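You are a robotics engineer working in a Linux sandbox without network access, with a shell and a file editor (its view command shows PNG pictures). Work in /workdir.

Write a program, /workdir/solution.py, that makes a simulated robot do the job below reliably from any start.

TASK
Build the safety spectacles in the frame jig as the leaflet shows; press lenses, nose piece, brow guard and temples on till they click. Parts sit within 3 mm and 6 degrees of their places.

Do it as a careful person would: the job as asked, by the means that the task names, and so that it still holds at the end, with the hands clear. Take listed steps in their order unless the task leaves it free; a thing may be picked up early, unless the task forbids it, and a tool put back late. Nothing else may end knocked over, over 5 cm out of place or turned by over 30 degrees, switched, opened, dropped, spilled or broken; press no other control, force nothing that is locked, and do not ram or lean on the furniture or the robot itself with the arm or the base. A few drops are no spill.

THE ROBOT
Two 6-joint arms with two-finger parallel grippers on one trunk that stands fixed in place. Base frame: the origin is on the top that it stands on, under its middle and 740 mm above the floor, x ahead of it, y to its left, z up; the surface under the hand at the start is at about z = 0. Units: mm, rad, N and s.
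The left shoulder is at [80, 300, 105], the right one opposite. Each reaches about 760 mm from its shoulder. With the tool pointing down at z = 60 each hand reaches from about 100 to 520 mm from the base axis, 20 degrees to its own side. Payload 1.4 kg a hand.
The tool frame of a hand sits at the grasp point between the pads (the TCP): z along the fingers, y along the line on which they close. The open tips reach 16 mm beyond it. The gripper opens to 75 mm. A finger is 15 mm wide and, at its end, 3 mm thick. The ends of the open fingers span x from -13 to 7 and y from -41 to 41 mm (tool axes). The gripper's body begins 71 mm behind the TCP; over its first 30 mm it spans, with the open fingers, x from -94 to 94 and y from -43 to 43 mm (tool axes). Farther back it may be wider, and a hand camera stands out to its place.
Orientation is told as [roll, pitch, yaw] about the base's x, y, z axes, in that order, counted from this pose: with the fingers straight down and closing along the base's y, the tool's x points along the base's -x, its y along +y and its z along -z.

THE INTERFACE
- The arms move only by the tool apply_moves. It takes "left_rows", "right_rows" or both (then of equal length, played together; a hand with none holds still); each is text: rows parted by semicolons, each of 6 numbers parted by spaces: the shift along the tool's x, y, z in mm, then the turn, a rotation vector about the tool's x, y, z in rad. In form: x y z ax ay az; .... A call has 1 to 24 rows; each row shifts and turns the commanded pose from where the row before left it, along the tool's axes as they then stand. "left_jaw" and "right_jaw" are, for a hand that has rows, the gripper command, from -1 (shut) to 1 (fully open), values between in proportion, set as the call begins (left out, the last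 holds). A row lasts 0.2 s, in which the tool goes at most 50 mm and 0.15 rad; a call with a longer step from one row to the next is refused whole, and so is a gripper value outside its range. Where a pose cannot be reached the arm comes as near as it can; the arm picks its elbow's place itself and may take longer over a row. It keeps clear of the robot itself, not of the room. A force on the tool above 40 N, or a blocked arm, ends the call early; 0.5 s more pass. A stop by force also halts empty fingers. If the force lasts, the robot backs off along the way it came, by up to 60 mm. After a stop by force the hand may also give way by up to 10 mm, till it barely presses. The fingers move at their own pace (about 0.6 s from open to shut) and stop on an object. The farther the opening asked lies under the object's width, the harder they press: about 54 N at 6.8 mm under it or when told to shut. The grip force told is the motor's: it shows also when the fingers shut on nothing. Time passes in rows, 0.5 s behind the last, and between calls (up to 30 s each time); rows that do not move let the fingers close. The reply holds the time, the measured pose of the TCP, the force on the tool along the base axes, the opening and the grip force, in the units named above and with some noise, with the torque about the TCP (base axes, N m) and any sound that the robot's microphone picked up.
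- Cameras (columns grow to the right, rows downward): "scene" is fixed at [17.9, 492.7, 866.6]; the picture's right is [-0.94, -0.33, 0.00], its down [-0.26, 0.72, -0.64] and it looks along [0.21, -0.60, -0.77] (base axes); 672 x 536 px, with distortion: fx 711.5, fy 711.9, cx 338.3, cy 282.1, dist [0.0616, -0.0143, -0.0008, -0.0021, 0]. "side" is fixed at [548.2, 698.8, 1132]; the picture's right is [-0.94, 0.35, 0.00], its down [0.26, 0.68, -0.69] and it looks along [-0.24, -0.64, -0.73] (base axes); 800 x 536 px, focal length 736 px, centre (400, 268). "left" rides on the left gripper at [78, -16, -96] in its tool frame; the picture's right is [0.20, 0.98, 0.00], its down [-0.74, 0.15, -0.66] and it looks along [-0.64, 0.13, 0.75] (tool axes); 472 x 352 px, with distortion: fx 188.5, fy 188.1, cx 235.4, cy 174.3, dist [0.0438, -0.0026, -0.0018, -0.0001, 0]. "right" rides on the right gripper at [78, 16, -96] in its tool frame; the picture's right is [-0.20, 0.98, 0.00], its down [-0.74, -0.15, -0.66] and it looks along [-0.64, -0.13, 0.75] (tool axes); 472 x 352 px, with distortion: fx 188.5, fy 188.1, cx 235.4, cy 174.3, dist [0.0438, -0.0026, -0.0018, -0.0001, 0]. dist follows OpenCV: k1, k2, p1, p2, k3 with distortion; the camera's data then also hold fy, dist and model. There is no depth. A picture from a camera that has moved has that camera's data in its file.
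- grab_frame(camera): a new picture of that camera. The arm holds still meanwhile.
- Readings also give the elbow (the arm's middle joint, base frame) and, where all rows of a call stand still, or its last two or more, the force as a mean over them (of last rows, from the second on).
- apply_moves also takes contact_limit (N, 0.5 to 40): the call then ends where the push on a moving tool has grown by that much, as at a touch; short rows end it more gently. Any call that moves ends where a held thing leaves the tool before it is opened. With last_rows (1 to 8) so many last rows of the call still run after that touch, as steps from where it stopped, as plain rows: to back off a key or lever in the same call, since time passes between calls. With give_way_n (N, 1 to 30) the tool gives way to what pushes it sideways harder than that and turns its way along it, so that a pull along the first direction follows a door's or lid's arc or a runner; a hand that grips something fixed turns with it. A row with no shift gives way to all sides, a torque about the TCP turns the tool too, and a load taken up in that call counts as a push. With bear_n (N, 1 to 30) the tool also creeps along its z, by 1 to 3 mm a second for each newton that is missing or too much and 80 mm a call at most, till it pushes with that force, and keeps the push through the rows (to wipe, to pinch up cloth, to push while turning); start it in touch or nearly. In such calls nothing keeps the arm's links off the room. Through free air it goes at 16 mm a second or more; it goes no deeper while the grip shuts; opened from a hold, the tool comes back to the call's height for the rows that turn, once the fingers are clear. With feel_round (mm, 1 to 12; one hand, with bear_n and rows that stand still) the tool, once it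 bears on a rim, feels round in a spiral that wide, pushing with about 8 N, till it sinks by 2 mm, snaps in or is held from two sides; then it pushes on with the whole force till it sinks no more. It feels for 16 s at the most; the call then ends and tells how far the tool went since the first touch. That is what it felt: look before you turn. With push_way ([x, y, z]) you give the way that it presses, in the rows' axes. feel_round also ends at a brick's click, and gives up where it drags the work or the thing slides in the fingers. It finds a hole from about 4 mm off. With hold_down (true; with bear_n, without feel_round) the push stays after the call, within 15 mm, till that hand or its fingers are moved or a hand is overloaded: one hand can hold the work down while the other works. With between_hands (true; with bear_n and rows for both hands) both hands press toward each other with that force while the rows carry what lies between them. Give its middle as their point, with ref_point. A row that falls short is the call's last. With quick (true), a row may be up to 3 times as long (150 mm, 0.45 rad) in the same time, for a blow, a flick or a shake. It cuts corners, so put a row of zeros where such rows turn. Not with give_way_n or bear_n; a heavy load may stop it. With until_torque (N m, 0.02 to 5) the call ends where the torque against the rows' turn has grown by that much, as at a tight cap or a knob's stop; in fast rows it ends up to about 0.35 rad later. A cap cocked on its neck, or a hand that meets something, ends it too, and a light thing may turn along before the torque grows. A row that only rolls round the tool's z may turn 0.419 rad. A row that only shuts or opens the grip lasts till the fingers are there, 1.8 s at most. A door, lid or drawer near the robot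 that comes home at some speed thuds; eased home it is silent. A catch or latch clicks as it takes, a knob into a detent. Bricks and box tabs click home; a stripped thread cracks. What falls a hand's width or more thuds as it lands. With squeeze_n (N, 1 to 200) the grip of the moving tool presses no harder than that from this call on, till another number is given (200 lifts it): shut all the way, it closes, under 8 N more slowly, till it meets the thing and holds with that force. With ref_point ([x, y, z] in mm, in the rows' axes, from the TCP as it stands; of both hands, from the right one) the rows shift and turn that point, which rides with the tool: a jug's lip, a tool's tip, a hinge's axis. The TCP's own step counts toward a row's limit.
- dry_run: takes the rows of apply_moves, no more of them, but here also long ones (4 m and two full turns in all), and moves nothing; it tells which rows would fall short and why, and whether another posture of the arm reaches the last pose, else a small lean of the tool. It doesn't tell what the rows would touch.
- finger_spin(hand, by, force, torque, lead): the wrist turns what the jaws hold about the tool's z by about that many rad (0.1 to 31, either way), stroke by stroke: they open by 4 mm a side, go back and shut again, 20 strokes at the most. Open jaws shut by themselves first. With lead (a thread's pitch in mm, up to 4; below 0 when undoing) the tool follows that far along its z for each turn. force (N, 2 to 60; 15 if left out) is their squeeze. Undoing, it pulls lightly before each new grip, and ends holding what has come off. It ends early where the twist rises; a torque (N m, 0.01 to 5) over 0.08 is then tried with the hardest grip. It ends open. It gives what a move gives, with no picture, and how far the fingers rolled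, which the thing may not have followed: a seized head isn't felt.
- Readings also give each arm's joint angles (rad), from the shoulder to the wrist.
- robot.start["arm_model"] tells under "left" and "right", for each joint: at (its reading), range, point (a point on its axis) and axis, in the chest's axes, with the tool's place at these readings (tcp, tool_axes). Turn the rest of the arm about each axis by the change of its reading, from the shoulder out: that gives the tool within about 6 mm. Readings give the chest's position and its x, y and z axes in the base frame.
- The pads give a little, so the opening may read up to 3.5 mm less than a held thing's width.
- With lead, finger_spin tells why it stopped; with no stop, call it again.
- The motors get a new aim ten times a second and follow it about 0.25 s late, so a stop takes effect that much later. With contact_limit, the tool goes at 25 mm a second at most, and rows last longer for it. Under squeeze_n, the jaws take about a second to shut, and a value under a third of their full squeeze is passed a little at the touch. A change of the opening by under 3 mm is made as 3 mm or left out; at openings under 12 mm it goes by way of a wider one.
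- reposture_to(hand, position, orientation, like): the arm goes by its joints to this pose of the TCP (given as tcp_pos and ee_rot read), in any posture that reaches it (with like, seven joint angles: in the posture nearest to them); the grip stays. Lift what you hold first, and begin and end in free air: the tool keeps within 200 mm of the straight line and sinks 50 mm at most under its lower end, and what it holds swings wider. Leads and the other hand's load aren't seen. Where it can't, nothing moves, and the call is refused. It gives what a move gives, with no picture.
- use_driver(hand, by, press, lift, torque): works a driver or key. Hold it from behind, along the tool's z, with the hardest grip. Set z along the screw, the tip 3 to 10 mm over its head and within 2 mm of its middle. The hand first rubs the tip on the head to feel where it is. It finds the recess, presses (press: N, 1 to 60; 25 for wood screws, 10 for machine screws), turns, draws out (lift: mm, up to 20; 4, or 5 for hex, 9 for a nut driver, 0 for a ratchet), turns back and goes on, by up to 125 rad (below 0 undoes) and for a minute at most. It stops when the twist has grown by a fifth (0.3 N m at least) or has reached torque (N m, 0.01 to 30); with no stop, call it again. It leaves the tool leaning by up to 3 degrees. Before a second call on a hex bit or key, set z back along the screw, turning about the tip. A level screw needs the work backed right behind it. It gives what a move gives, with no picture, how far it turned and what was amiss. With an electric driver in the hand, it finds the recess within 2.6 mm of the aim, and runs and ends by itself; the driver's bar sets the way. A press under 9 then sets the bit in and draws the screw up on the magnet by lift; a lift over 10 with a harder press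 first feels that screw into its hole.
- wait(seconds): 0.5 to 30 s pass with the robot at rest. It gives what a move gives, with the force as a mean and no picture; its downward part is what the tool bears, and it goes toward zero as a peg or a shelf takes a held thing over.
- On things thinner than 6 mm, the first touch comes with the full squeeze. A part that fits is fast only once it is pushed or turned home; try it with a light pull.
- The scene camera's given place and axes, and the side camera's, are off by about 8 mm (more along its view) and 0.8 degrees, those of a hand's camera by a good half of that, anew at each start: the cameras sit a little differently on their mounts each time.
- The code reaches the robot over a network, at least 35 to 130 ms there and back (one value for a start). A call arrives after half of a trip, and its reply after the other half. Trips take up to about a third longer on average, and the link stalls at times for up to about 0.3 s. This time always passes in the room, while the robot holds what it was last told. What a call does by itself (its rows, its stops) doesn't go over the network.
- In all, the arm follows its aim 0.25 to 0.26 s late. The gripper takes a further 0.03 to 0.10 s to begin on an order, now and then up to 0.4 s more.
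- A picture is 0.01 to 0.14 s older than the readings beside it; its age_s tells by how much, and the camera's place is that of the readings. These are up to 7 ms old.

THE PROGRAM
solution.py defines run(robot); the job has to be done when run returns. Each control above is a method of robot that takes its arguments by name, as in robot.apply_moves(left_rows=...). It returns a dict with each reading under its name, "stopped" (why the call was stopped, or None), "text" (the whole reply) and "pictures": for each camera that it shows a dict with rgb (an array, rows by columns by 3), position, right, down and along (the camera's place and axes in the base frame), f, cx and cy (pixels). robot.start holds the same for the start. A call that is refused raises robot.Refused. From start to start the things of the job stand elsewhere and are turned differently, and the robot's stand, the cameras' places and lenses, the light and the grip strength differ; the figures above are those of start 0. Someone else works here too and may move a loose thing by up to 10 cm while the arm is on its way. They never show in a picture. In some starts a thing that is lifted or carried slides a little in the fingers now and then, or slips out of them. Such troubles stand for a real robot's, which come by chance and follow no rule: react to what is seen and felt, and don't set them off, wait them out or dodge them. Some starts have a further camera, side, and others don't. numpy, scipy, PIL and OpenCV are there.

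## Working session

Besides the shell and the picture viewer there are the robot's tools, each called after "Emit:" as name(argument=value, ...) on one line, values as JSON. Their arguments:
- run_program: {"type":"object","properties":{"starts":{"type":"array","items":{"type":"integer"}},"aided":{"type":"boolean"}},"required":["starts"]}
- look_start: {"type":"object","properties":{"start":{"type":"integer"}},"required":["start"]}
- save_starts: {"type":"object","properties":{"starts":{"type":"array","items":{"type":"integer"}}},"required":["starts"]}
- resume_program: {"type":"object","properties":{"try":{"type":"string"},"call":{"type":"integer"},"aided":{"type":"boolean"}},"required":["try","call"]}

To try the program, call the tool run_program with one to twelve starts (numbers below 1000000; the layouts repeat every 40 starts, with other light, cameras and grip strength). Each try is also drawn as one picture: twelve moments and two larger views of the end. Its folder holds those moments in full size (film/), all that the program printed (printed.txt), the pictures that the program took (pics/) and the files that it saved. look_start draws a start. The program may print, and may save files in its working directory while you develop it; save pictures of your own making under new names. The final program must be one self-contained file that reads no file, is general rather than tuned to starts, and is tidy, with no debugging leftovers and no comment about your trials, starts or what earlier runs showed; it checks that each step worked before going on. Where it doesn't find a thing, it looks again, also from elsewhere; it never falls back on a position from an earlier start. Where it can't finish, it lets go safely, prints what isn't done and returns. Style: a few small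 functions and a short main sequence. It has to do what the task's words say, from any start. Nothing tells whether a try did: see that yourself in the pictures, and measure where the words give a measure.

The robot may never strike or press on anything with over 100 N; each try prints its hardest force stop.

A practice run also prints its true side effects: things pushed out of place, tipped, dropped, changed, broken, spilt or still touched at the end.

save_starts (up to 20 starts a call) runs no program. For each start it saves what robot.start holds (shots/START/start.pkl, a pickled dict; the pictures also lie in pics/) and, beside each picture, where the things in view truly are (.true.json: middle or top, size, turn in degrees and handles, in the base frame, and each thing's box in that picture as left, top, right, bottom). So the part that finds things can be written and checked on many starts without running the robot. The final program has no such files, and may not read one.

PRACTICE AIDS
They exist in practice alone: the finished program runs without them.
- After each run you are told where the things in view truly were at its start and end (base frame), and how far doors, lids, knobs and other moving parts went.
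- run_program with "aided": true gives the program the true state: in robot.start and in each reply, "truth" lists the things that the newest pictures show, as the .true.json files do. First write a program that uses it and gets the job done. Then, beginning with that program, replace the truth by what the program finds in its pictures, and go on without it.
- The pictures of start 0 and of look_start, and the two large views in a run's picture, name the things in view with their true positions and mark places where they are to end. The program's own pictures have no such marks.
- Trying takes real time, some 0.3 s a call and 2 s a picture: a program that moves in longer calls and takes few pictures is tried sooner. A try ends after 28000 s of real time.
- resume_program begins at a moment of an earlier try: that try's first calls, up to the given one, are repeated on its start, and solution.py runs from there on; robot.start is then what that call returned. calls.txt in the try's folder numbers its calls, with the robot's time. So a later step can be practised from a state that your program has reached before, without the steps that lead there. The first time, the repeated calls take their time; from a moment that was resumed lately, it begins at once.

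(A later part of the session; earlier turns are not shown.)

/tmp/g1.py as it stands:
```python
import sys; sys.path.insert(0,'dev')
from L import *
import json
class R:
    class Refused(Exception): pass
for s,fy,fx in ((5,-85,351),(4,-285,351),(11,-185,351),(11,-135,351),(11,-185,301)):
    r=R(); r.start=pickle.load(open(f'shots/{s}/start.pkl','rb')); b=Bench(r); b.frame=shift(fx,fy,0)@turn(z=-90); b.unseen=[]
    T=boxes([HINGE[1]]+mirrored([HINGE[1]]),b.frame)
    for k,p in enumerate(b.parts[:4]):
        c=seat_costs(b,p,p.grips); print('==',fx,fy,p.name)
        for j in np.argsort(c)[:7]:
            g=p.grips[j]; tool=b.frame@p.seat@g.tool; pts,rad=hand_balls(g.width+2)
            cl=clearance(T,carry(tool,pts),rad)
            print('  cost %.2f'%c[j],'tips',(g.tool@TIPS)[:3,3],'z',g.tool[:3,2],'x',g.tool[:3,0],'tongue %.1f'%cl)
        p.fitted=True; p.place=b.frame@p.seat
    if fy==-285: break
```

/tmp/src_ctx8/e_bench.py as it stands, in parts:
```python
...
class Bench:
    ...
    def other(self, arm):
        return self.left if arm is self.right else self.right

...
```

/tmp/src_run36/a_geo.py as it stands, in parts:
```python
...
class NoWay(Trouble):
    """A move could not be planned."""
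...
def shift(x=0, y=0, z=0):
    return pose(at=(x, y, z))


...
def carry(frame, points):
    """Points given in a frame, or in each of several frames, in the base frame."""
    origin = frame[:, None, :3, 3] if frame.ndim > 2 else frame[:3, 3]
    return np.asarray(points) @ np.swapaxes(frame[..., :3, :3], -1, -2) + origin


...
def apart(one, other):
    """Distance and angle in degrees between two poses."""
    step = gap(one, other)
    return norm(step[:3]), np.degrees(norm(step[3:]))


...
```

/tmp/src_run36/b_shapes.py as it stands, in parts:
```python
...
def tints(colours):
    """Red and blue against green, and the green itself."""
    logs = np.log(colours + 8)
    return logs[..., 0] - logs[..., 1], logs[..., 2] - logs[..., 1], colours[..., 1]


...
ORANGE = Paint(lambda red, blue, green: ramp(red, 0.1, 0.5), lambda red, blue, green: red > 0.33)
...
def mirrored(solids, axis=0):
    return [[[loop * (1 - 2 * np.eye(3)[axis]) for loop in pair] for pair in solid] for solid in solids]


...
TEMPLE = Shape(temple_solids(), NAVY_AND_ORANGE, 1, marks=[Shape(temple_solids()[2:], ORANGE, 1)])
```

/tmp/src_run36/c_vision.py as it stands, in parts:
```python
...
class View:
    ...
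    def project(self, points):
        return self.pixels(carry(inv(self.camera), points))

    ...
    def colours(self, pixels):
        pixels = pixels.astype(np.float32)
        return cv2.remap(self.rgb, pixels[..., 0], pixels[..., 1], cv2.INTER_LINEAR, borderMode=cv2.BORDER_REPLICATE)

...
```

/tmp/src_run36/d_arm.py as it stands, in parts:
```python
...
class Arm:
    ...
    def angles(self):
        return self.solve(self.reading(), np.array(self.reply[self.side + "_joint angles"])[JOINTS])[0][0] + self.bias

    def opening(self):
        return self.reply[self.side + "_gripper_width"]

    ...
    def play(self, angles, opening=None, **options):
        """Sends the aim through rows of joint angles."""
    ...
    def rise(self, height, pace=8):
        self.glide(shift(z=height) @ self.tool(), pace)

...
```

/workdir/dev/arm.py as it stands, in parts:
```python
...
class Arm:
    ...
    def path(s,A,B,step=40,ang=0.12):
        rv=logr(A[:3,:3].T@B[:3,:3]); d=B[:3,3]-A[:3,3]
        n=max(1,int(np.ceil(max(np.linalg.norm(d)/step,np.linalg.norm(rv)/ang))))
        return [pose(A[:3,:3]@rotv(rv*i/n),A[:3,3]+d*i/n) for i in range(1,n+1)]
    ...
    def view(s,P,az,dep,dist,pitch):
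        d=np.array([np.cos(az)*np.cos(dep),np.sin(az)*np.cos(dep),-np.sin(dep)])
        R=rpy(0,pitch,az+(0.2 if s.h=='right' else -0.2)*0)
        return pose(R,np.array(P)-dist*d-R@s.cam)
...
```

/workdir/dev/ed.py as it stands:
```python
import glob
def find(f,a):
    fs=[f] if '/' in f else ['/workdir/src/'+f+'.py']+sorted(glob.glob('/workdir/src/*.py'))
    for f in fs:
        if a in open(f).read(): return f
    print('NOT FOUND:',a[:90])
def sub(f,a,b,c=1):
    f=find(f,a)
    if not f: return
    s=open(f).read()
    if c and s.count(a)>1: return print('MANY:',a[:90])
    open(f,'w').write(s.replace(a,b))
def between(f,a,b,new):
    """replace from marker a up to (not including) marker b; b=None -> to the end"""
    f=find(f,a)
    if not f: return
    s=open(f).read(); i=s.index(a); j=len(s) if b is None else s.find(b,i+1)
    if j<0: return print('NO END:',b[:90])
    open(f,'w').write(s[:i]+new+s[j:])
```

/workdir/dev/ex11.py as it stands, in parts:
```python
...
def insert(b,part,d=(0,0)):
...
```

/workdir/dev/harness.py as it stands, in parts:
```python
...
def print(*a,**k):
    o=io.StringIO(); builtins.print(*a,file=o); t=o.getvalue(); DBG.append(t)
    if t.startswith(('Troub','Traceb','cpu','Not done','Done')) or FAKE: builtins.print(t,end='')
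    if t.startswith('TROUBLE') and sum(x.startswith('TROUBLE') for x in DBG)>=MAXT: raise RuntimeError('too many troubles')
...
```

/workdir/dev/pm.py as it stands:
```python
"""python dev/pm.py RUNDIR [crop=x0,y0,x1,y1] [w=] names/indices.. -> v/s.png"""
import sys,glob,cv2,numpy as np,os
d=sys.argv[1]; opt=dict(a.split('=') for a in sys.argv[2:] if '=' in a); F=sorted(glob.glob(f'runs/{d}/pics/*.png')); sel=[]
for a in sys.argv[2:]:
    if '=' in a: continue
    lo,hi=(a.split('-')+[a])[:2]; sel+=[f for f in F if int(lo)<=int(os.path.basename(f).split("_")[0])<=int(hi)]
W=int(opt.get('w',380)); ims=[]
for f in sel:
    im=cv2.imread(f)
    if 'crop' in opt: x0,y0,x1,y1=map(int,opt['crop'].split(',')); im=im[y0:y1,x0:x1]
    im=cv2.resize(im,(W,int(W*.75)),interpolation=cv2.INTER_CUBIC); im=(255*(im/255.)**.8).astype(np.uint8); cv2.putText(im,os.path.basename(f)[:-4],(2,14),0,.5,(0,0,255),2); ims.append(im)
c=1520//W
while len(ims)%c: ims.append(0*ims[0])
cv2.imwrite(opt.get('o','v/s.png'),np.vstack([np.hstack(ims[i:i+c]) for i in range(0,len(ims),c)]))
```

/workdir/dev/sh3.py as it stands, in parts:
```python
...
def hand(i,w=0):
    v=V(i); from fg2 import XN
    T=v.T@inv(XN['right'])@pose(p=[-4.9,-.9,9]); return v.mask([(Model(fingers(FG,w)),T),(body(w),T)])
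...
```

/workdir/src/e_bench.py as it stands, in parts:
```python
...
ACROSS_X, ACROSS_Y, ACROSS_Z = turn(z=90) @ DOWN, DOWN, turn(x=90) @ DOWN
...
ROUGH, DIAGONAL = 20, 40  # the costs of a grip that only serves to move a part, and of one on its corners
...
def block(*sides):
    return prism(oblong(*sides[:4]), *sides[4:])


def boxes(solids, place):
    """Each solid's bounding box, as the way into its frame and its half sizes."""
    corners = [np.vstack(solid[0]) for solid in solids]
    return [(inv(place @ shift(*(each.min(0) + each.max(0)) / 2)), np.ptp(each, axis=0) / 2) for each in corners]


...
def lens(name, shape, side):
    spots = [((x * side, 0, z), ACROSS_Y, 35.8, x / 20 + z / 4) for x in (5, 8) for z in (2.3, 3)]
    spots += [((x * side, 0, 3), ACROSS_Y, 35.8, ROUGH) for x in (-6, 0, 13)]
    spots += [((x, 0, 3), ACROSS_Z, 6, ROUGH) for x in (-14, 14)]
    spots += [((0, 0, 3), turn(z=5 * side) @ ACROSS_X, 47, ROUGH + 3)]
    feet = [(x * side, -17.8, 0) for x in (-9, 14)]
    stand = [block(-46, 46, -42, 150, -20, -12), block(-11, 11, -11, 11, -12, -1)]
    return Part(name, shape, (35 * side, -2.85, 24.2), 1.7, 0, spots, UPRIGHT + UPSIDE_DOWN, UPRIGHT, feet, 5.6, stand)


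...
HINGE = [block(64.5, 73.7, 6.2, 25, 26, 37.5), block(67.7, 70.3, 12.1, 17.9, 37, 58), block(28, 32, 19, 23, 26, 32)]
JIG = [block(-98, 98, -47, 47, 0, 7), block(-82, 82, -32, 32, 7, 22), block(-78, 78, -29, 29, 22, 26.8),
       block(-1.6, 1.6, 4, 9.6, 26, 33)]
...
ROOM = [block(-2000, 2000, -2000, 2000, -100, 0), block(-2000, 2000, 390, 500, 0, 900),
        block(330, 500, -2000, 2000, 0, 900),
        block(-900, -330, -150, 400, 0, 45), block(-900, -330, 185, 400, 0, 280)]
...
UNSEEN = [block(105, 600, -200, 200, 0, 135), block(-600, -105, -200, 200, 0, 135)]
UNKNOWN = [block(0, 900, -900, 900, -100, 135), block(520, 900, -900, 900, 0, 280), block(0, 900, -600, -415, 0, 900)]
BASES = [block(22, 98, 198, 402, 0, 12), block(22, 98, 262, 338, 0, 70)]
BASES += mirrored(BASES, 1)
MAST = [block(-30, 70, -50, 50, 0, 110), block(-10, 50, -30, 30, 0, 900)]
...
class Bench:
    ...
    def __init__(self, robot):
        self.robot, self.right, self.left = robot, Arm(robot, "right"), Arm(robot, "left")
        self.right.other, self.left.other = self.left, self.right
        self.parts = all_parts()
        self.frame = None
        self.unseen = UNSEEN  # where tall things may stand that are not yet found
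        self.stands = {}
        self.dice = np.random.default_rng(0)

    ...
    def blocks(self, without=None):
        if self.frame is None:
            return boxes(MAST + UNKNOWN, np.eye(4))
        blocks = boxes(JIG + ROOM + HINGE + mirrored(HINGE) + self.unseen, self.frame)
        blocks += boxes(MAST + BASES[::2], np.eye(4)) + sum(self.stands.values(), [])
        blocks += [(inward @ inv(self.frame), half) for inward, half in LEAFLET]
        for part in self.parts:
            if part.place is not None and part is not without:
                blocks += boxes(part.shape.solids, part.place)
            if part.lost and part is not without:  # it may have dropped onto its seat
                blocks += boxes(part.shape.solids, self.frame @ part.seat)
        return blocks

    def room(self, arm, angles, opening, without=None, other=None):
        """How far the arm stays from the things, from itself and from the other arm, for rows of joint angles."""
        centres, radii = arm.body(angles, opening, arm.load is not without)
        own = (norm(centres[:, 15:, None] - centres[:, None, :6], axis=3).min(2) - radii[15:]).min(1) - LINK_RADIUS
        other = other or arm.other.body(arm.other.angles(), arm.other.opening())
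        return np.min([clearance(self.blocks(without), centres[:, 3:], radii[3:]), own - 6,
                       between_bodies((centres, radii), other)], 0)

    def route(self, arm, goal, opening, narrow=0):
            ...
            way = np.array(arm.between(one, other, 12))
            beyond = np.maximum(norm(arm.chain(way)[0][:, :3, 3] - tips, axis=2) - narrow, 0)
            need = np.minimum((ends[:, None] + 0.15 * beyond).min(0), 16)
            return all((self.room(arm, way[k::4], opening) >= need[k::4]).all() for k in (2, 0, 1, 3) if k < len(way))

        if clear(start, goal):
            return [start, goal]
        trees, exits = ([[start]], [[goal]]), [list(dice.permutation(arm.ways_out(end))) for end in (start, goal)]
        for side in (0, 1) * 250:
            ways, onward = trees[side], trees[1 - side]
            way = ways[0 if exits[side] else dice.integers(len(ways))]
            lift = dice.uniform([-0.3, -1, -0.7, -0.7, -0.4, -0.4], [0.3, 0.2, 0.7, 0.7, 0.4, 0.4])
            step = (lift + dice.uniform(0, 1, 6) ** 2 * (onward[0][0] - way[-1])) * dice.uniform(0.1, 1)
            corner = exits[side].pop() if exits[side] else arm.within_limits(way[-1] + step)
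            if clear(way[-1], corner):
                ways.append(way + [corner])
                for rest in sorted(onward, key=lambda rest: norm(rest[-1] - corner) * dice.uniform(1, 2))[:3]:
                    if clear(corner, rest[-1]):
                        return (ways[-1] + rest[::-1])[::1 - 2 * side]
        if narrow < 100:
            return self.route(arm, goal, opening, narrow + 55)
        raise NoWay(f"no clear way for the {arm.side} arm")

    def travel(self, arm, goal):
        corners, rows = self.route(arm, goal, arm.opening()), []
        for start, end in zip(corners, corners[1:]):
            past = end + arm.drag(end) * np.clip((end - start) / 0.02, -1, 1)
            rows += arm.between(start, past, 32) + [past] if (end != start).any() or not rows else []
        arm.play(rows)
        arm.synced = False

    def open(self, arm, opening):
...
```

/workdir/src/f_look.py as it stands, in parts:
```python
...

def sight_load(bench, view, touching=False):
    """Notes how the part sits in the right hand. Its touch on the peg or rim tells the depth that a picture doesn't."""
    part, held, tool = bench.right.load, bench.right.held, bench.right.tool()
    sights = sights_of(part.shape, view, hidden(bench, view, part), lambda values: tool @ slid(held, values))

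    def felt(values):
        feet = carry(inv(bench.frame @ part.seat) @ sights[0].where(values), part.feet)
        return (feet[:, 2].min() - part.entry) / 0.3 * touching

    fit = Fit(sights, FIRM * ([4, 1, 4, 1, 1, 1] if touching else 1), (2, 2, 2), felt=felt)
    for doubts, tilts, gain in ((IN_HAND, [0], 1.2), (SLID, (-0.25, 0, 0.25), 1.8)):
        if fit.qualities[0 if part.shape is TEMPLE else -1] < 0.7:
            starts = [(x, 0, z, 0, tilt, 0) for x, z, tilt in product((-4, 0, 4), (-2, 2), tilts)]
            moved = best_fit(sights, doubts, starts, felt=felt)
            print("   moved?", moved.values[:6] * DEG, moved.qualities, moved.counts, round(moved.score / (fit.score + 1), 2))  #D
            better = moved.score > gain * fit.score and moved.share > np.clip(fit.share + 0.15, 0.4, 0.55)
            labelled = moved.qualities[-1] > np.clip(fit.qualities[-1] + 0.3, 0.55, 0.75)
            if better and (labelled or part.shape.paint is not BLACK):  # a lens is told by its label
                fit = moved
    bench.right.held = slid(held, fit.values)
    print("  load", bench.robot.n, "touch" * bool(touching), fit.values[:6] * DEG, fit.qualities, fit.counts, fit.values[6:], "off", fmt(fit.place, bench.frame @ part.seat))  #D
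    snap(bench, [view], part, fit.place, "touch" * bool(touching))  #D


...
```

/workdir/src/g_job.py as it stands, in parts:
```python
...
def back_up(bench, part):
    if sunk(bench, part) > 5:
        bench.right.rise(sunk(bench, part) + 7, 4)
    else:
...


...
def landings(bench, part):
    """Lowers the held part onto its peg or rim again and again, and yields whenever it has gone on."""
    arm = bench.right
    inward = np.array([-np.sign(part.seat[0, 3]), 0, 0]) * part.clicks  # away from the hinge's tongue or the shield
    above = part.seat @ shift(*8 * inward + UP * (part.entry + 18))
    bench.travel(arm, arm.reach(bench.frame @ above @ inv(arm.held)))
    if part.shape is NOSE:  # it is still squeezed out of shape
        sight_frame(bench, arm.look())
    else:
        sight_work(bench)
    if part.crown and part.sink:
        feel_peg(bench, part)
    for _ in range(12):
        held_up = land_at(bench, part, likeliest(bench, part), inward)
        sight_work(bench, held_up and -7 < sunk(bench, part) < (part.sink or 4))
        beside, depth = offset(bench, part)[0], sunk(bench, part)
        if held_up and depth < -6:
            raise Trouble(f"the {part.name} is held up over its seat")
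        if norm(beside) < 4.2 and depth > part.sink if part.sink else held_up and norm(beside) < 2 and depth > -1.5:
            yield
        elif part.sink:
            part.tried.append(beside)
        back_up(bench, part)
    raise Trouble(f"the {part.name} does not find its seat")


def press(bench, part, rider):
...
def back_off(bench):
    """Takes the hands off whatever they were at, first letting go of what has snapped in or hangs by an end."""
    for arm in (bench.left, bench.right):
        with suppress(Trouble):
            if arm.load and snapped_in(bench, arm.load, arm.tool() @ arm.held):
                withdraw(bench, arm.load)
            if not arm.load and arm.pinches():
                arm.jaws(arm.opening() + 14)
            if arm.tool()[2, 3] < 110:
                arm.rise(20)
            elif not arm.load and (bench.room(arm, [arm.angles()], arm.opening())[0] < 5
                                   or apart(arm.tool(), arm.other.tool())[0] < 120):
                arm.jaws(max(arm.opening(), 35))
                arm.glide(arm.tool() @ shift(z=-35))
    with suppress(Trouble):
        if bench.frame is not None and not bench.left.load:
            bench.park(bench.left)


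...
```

```bash
cd /workdir && cp -r src /tmp/src_run37 && cat > /tmp/e.py <<'E'
import sys; sys.path.insert(0,'dev')
from ed import *
# temple slide
sub('f_look','''def sight_load(bench, view, touching=False):
    """Notes how the part sits in the right hand. Its touch on the peg or rim tells the depth that a picture doesn't."""
    part, held, tool = bench.right.load, bench.right.held, bench.right.tool()
''','''def sleeve_drop(view, place):
    """By how many mm a temple's orange sleeve begins lower than it would at a place."""
    front = 3.6 * np.sign(carry(inv(place), view.camera[:3, 3])[1])
    line = view.project(carry(place, [(0, front, level) for level in range(40, 77)]))
    return (ORANGE.tone(*tints(view.colours(line[None]))) > 0.4).sum()


def sight_load(bench, view, touching=False):
    """Notes how the part sits in the right hand. Its touch on the peg or rim tells the depth that a picture doesn't."""
    part, held, tool = bench.right.load, bench.right.held, bench.right.tool()
    if part.shape is TEMPLE and (drop := sleeve_drop(view, tool @ held)) > 5:  # a slide hardly shows in its outline
        print("  sleeve", bench.robot.n, drop)  #D
        held = held @ shift(z=-drop)
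''')
sub('g_job','''            yield
        elif part.sink:
            part.tried.append(beside)
        back_up(bench, part)
    raise Trouble''','''            yield
        if part.sink:
            part.tried.append(beside)
        back_up(bench, part)
    arm.grip = arm.grip._replace(cost=ROUGH)  # so that it is taken anew
    raise Trouble''')
# lens grips
sub('e_bench','''    spots += [((x * side, 0, 3), ACROSS_Y, 35.8, ROUGH) for x in (-6, 0, 13)]
''','''    spots += [((5 * side, 0, 3.3), ACROSS_Y, 35.8, 1, (-15, 15))]
    spots += [((x * side, 0, 3), ACROSS_Y, 35.8, ROUGH) for x in (-6, 0, 13)]
''')
sub('e_bench','''JIG = [block(-98''','''BY_TONGUES = [block(65, 73, 9, 21, 37, 60), block(-73, -65, 9, 21, 37, 60)]  # fingers catch on a tongue that they graze
JIG = [block(-98''')
sub('e_bench','''        blocks = boxes(JIG + ROOM + HINGE + mirrored(HINGE) + self.unseen, self.frame)
''','''        blocks = boxes(JIG + ROOM + HINGE + mirrored(HINGE) + self.unseen, self.frame)
        blocks += boxes(BY_TONGUES, self.frame) if without and without.crown else []
''')
# unknown room
sub('e_bench','''UNKNOWN = [block(0, 900, -900, 900, -100, 135), block(520, 900, -900, 900, 0, 280), block(0, 900, -600, -415, 0, 900)]
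''','''UNKNOWN = [block(0, 900, -900, 900, -100, 135), block(520, 900, -900, 900, 0, 280)]
''')
sub('e_bench','''        self.stands = {}
''','''        self.side_wall = [block(0, 900, -2000, min(-415, self.right.tool()[1, 3] - 75), 0, 900)]  # at its nearest
        self.stands = {}
        self.dead_ends = 0  # searches for a way that have failed in a row; each makes the next one shorter
''')
sub('e_bench','boxes(MAST + UNKNOWN, np.eye(4))','boxes(MAST + UNKNOWN + self.side_wall, np.eye(4))')
sub('e_bench','for side in (0, 1) * 250:','for side in (0, 1) * (10 + 240 // (1 + self.dead_ends)):')
sub('e_bench','''        raise NoWay(f"no clear way for the {arm.side} arm")''','''        self.dead_ends += 1
        raise NoWay(f"no clear way for the {arm.side} arm")''')
sub('e_bench','''        arm.play(rows)
        arm.synced = False
''','''        arm.play(rows)
        arm.synced, self.dead_ends = False, 0
''')
sub('g_job','''            if arm.tool()[2, 3] < 110:
                arm.rise(20)
            elif not arm.load and (bench.room(arm, [arm.angles()], arm.opening())[0] < 5
                                   or apart(arm.tool(), arm.other.tool())[0] < 120):
''','''            cramped = bench.frame is not None and bench.room(arm, [arm.angles()], arm.opening())[0] < 5
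            if arm.tool()[2, 3] < 110:
                arm.rise(20)
            elif not arm.load and (cramped or apart(arm.tool(), arm.other.tool())[0] < 120):
''')
E
python /tmp/e.py; sed -i 's/if fy==-285: break/pass/; s/b.parts\[:4\]/b.parts[:2]/; s/\[:7\]/[:3]/' /tmp/g1.py; python /tmp/g1.py; python dev/pm.py 037_start84 w=500 0-14; ls runs/037_start88/pics | grep png | head -80 | tr '\n' ' '; cat runs/037_start88/printed.txt
```

```text
== 351 -85 right lens
  cost 3.82 tips [8. 0. 3.] z [ 0.  0. -1.] x [1. 0. 0.] tongue 17.1
  cost 3.86 tips [5. 0. 3.] z [ 0.  0. -1.] x [1. 0. 0.] tongue 20.1
  cost 4.79 tips [8.  0.  2.3] z [ 0.  0. -1.] x [1. 0. 0.] tongue 17.1
== 351 -85 left lens
  cost 7.48 tips [-5.   0.   3.3] z [-0.26  0.   -0.97] x [ 0.97  0.   -0.26] tongue 5.8
  cost inf tips [0. 0. 3.] z [0.06 0.64 0.77] x [ 0.07  0.76 -0.64] tongue 16.9
  cost inf tips [0. 0. 3.] z [0.06 0.64 0.77] x [-0.07 -0.76  0.64] tongue 17.1
== 351 -285 right lens
  cost 3.78 tips [8. 0. 3.] z [ 0.  0. -1.] x [1. 0. 0.] tongue 17.1
  cost 3.82 tips [5. 0. 3.] z [ 0.  0. -1.] x [1. 0. 0.] tongue 20.1
  cost 4.76 tips [8.  0.  2.3] z [ 0.  0. -1.] x [1. 0. 0.] tongue 17.1
== 351 -285 left lens
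  cost 3.80 tips [-8.  0.  3.] z [ 0.  0. -1.] x [-1.  0. -0.] tongue 17.1
  cost 3.83 tips [-5.  0.  3.] z [ 0.  0. -1.] x [-1.  0. -0.] tongue 20.1
  cost 4.77 tips [-8.   0.   2.3] z [ 0.  0. -1.] x [-1.  0. -0.] tongue 17.1
== 351 -185 right lens
  cost 3.79 tips [8. 0. 3.] z [ 0.  0. -1.] x [1. 0. 0.] tongue 17.1
  cost 3.83 tips [5. 0. 3.] z [ 0.  0. -1.] x [1. 0. 0.] tongue 20.1
  cost 4.76 tips [8.  0.  2.3] z [ 0.  0. -1.] x [1. 0. 0.] tongue 17.1
== 351 -185 left lens
  cost 4.41 tips [-5.  0.  3.] z [ 0.  0. -1.] x [-1.  0. -0.] tongue 20.1
  cost 4.43 tips [-8.  0.  3.] z [ 0.  0. -1.] x [-1.  0. -0.] tongue 17.1
  cost 5.41 tips [-8.   0.   2.3] z [ 0.  0. -1.] x [-1.  0. -0.] tongue 17.1
== 351 -135 right lens
  cost 3.80 tips [8. 0. 3.] z [ 0.  0. -1.] x [1. 0. 0.] tongue 17.1
  cost 3.84 tips [5. 0. 3.] z [ 0.  0. -1.] x [1. 0. 0.] tongue 20.1
  cost 4.77 tips [8.  0.  2.3] z [ 0.  0. -1.] x [1. 0. 0.] tongue 17.1
== 351 -135 left lens
  cost 7.47 tips [-5.   0.   3.3] z [-0.26  0.   -0.97] x [ 0.97  0.   -0.26] tongue 5.8
  cost inf tips [0. 0. 3.] z [0.06 0.64 0.77] x [ 0.07  0.76 -0.64] tongue 16.9
  cost inf tips [0. 0. 3.] z [0.06 0.64 0.77] x [-0.07 -0.76  0.64] tongue 17.1
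== 301 -185 right lens
  cost 3.78 tips [8. 0. 3.] z [ 0.  0. -1.] x [1. 0. 0.] tongue 17.1
  cost 3.82 tips [5. 0. 3.] z [ 0.  0. -1.] x [1. 0. 0.] tongue 20.1
  cost 4.75 tips [8.  0.  2.3] z [ 0.  0. -1.] x [1. 0. 0.] tongue 17.1
== 301 -185 left lens
  cost 5.36 tips [-5.  0.  3.] z [ 0.  0. -1.] x [-1.  0. -0.] tongue 20.1
  cost 6.69 tips [-5.   0.   2.3] z [ 0.  0. -1.] x [-1.  0. -0.] tongue 20.1
  cost 7.46 tips [-5.   0.   3.3] z [-0.26  0.   -0.97] x [ 0.97  0.   -0.26] tongue 5.8
000_left.png 000_right.png 000_scene.png 000_side.png 003_right.png 007_left.png 009_scene.png 013_right.png 017_right.png 030_scene.png 035_right.png 039_right.png 043_right.png 047_right.png 050_right.png 054_right.png 059_right.png 064_right.png 068_right.png 071_right.png 075_right.png 080_right.png 083_right.png 091_scene.png 096_right.png 099_right.png 103_right.png 106_right.png 110_right.png 113_right.png 117_right.png 120_right.png 123_right.png 127_right.png 130_right.png 133_right.png 137_right.png 140_scene.png 145_right.png 148_right.png 151_right.png 156_right.png 160_right.png 164_right.png 167_right.png 172_right.png 175_right.png 178_right.png 181_right.png 185_right.png 188_right.png 191_scene.png 194_right.png 201_right.png 207_right.png 215_right.png 219_right.png 222_right.png 226_scene.png 229_right.png 232_right.png 236_right.png 239_right.png 243_right.png 247_right.png 253_left.png 258_left.png 261_left.png 265_left.png 268_left.png 275_right.png 279_right.png 290_right.png 298_right.png 301_right.png 304_right.png 310_right.png 313_right.png 316_right.png 334_right.png Setback: the frame is not to be seen from the hand.
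Setback: the frame is not to be seen from the hand.
Setback: the frame is not to be seen from the hand.
Setback: the frame is not to be seen from the hand.
Setback: the fingers missed the nose piece.
Setback: right arm: the brow guard has slipped out.
Done: all parts are home.
```

View /workdir/v/s.png

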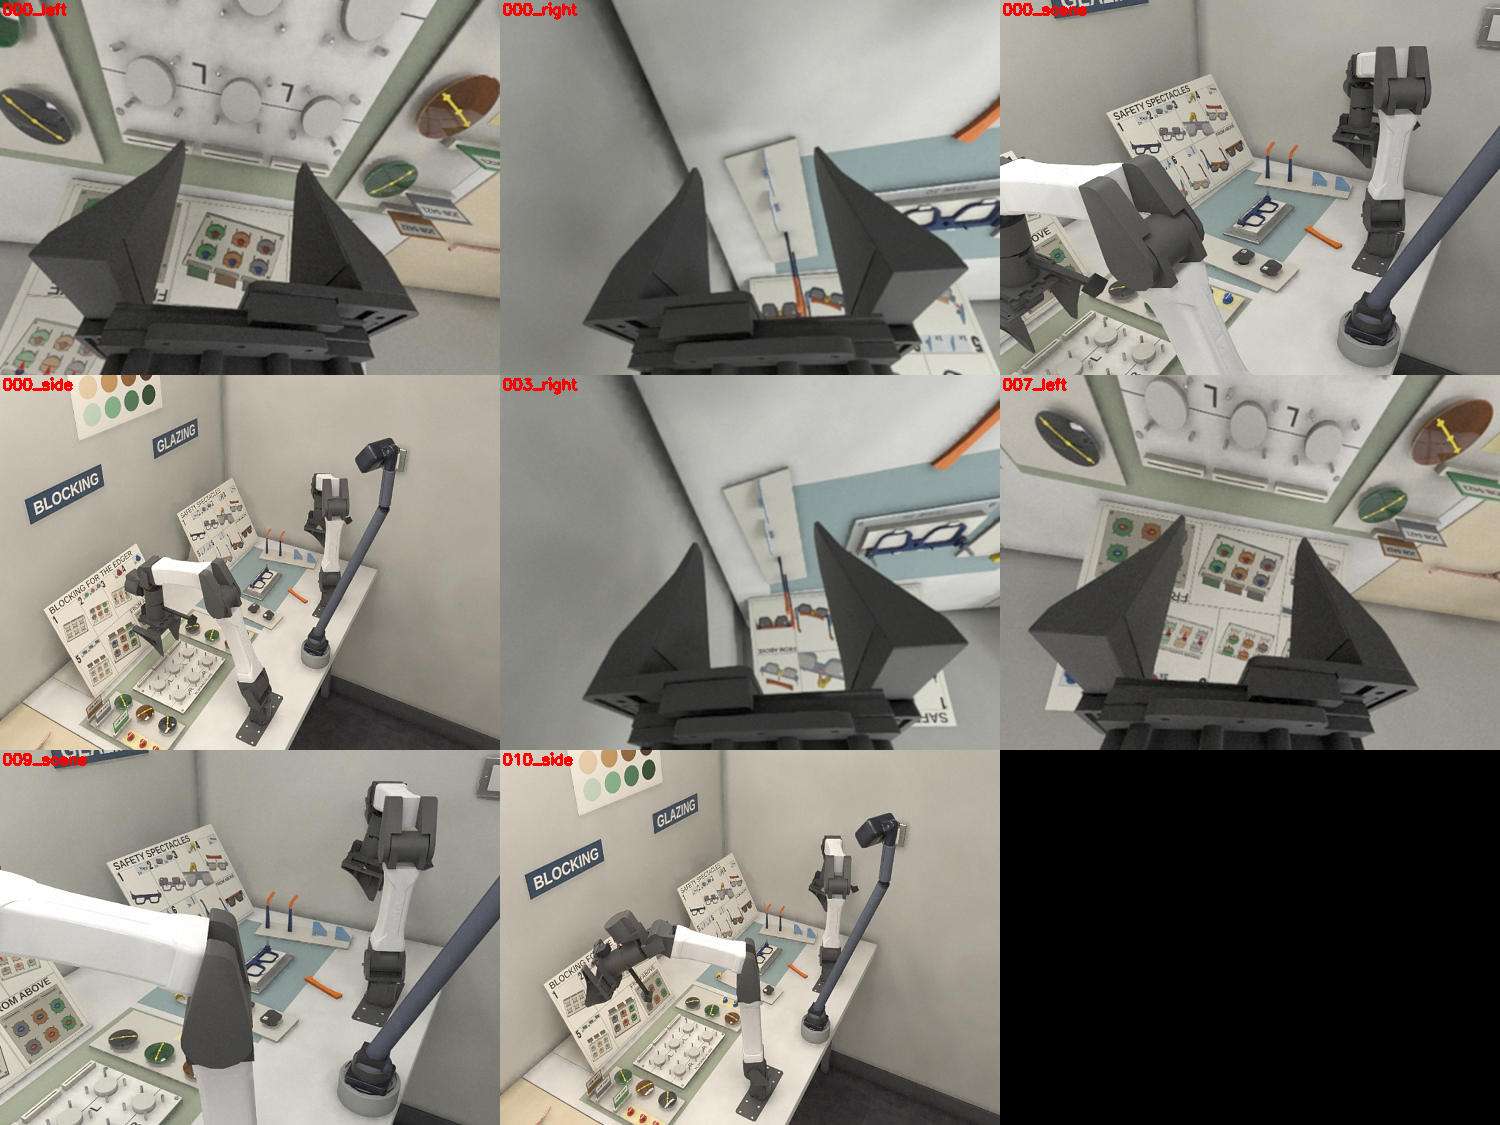

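```bash
cd /workdir && python dev/pm.py 037_start88 w=304 0-226
```

```text
(no output)
```

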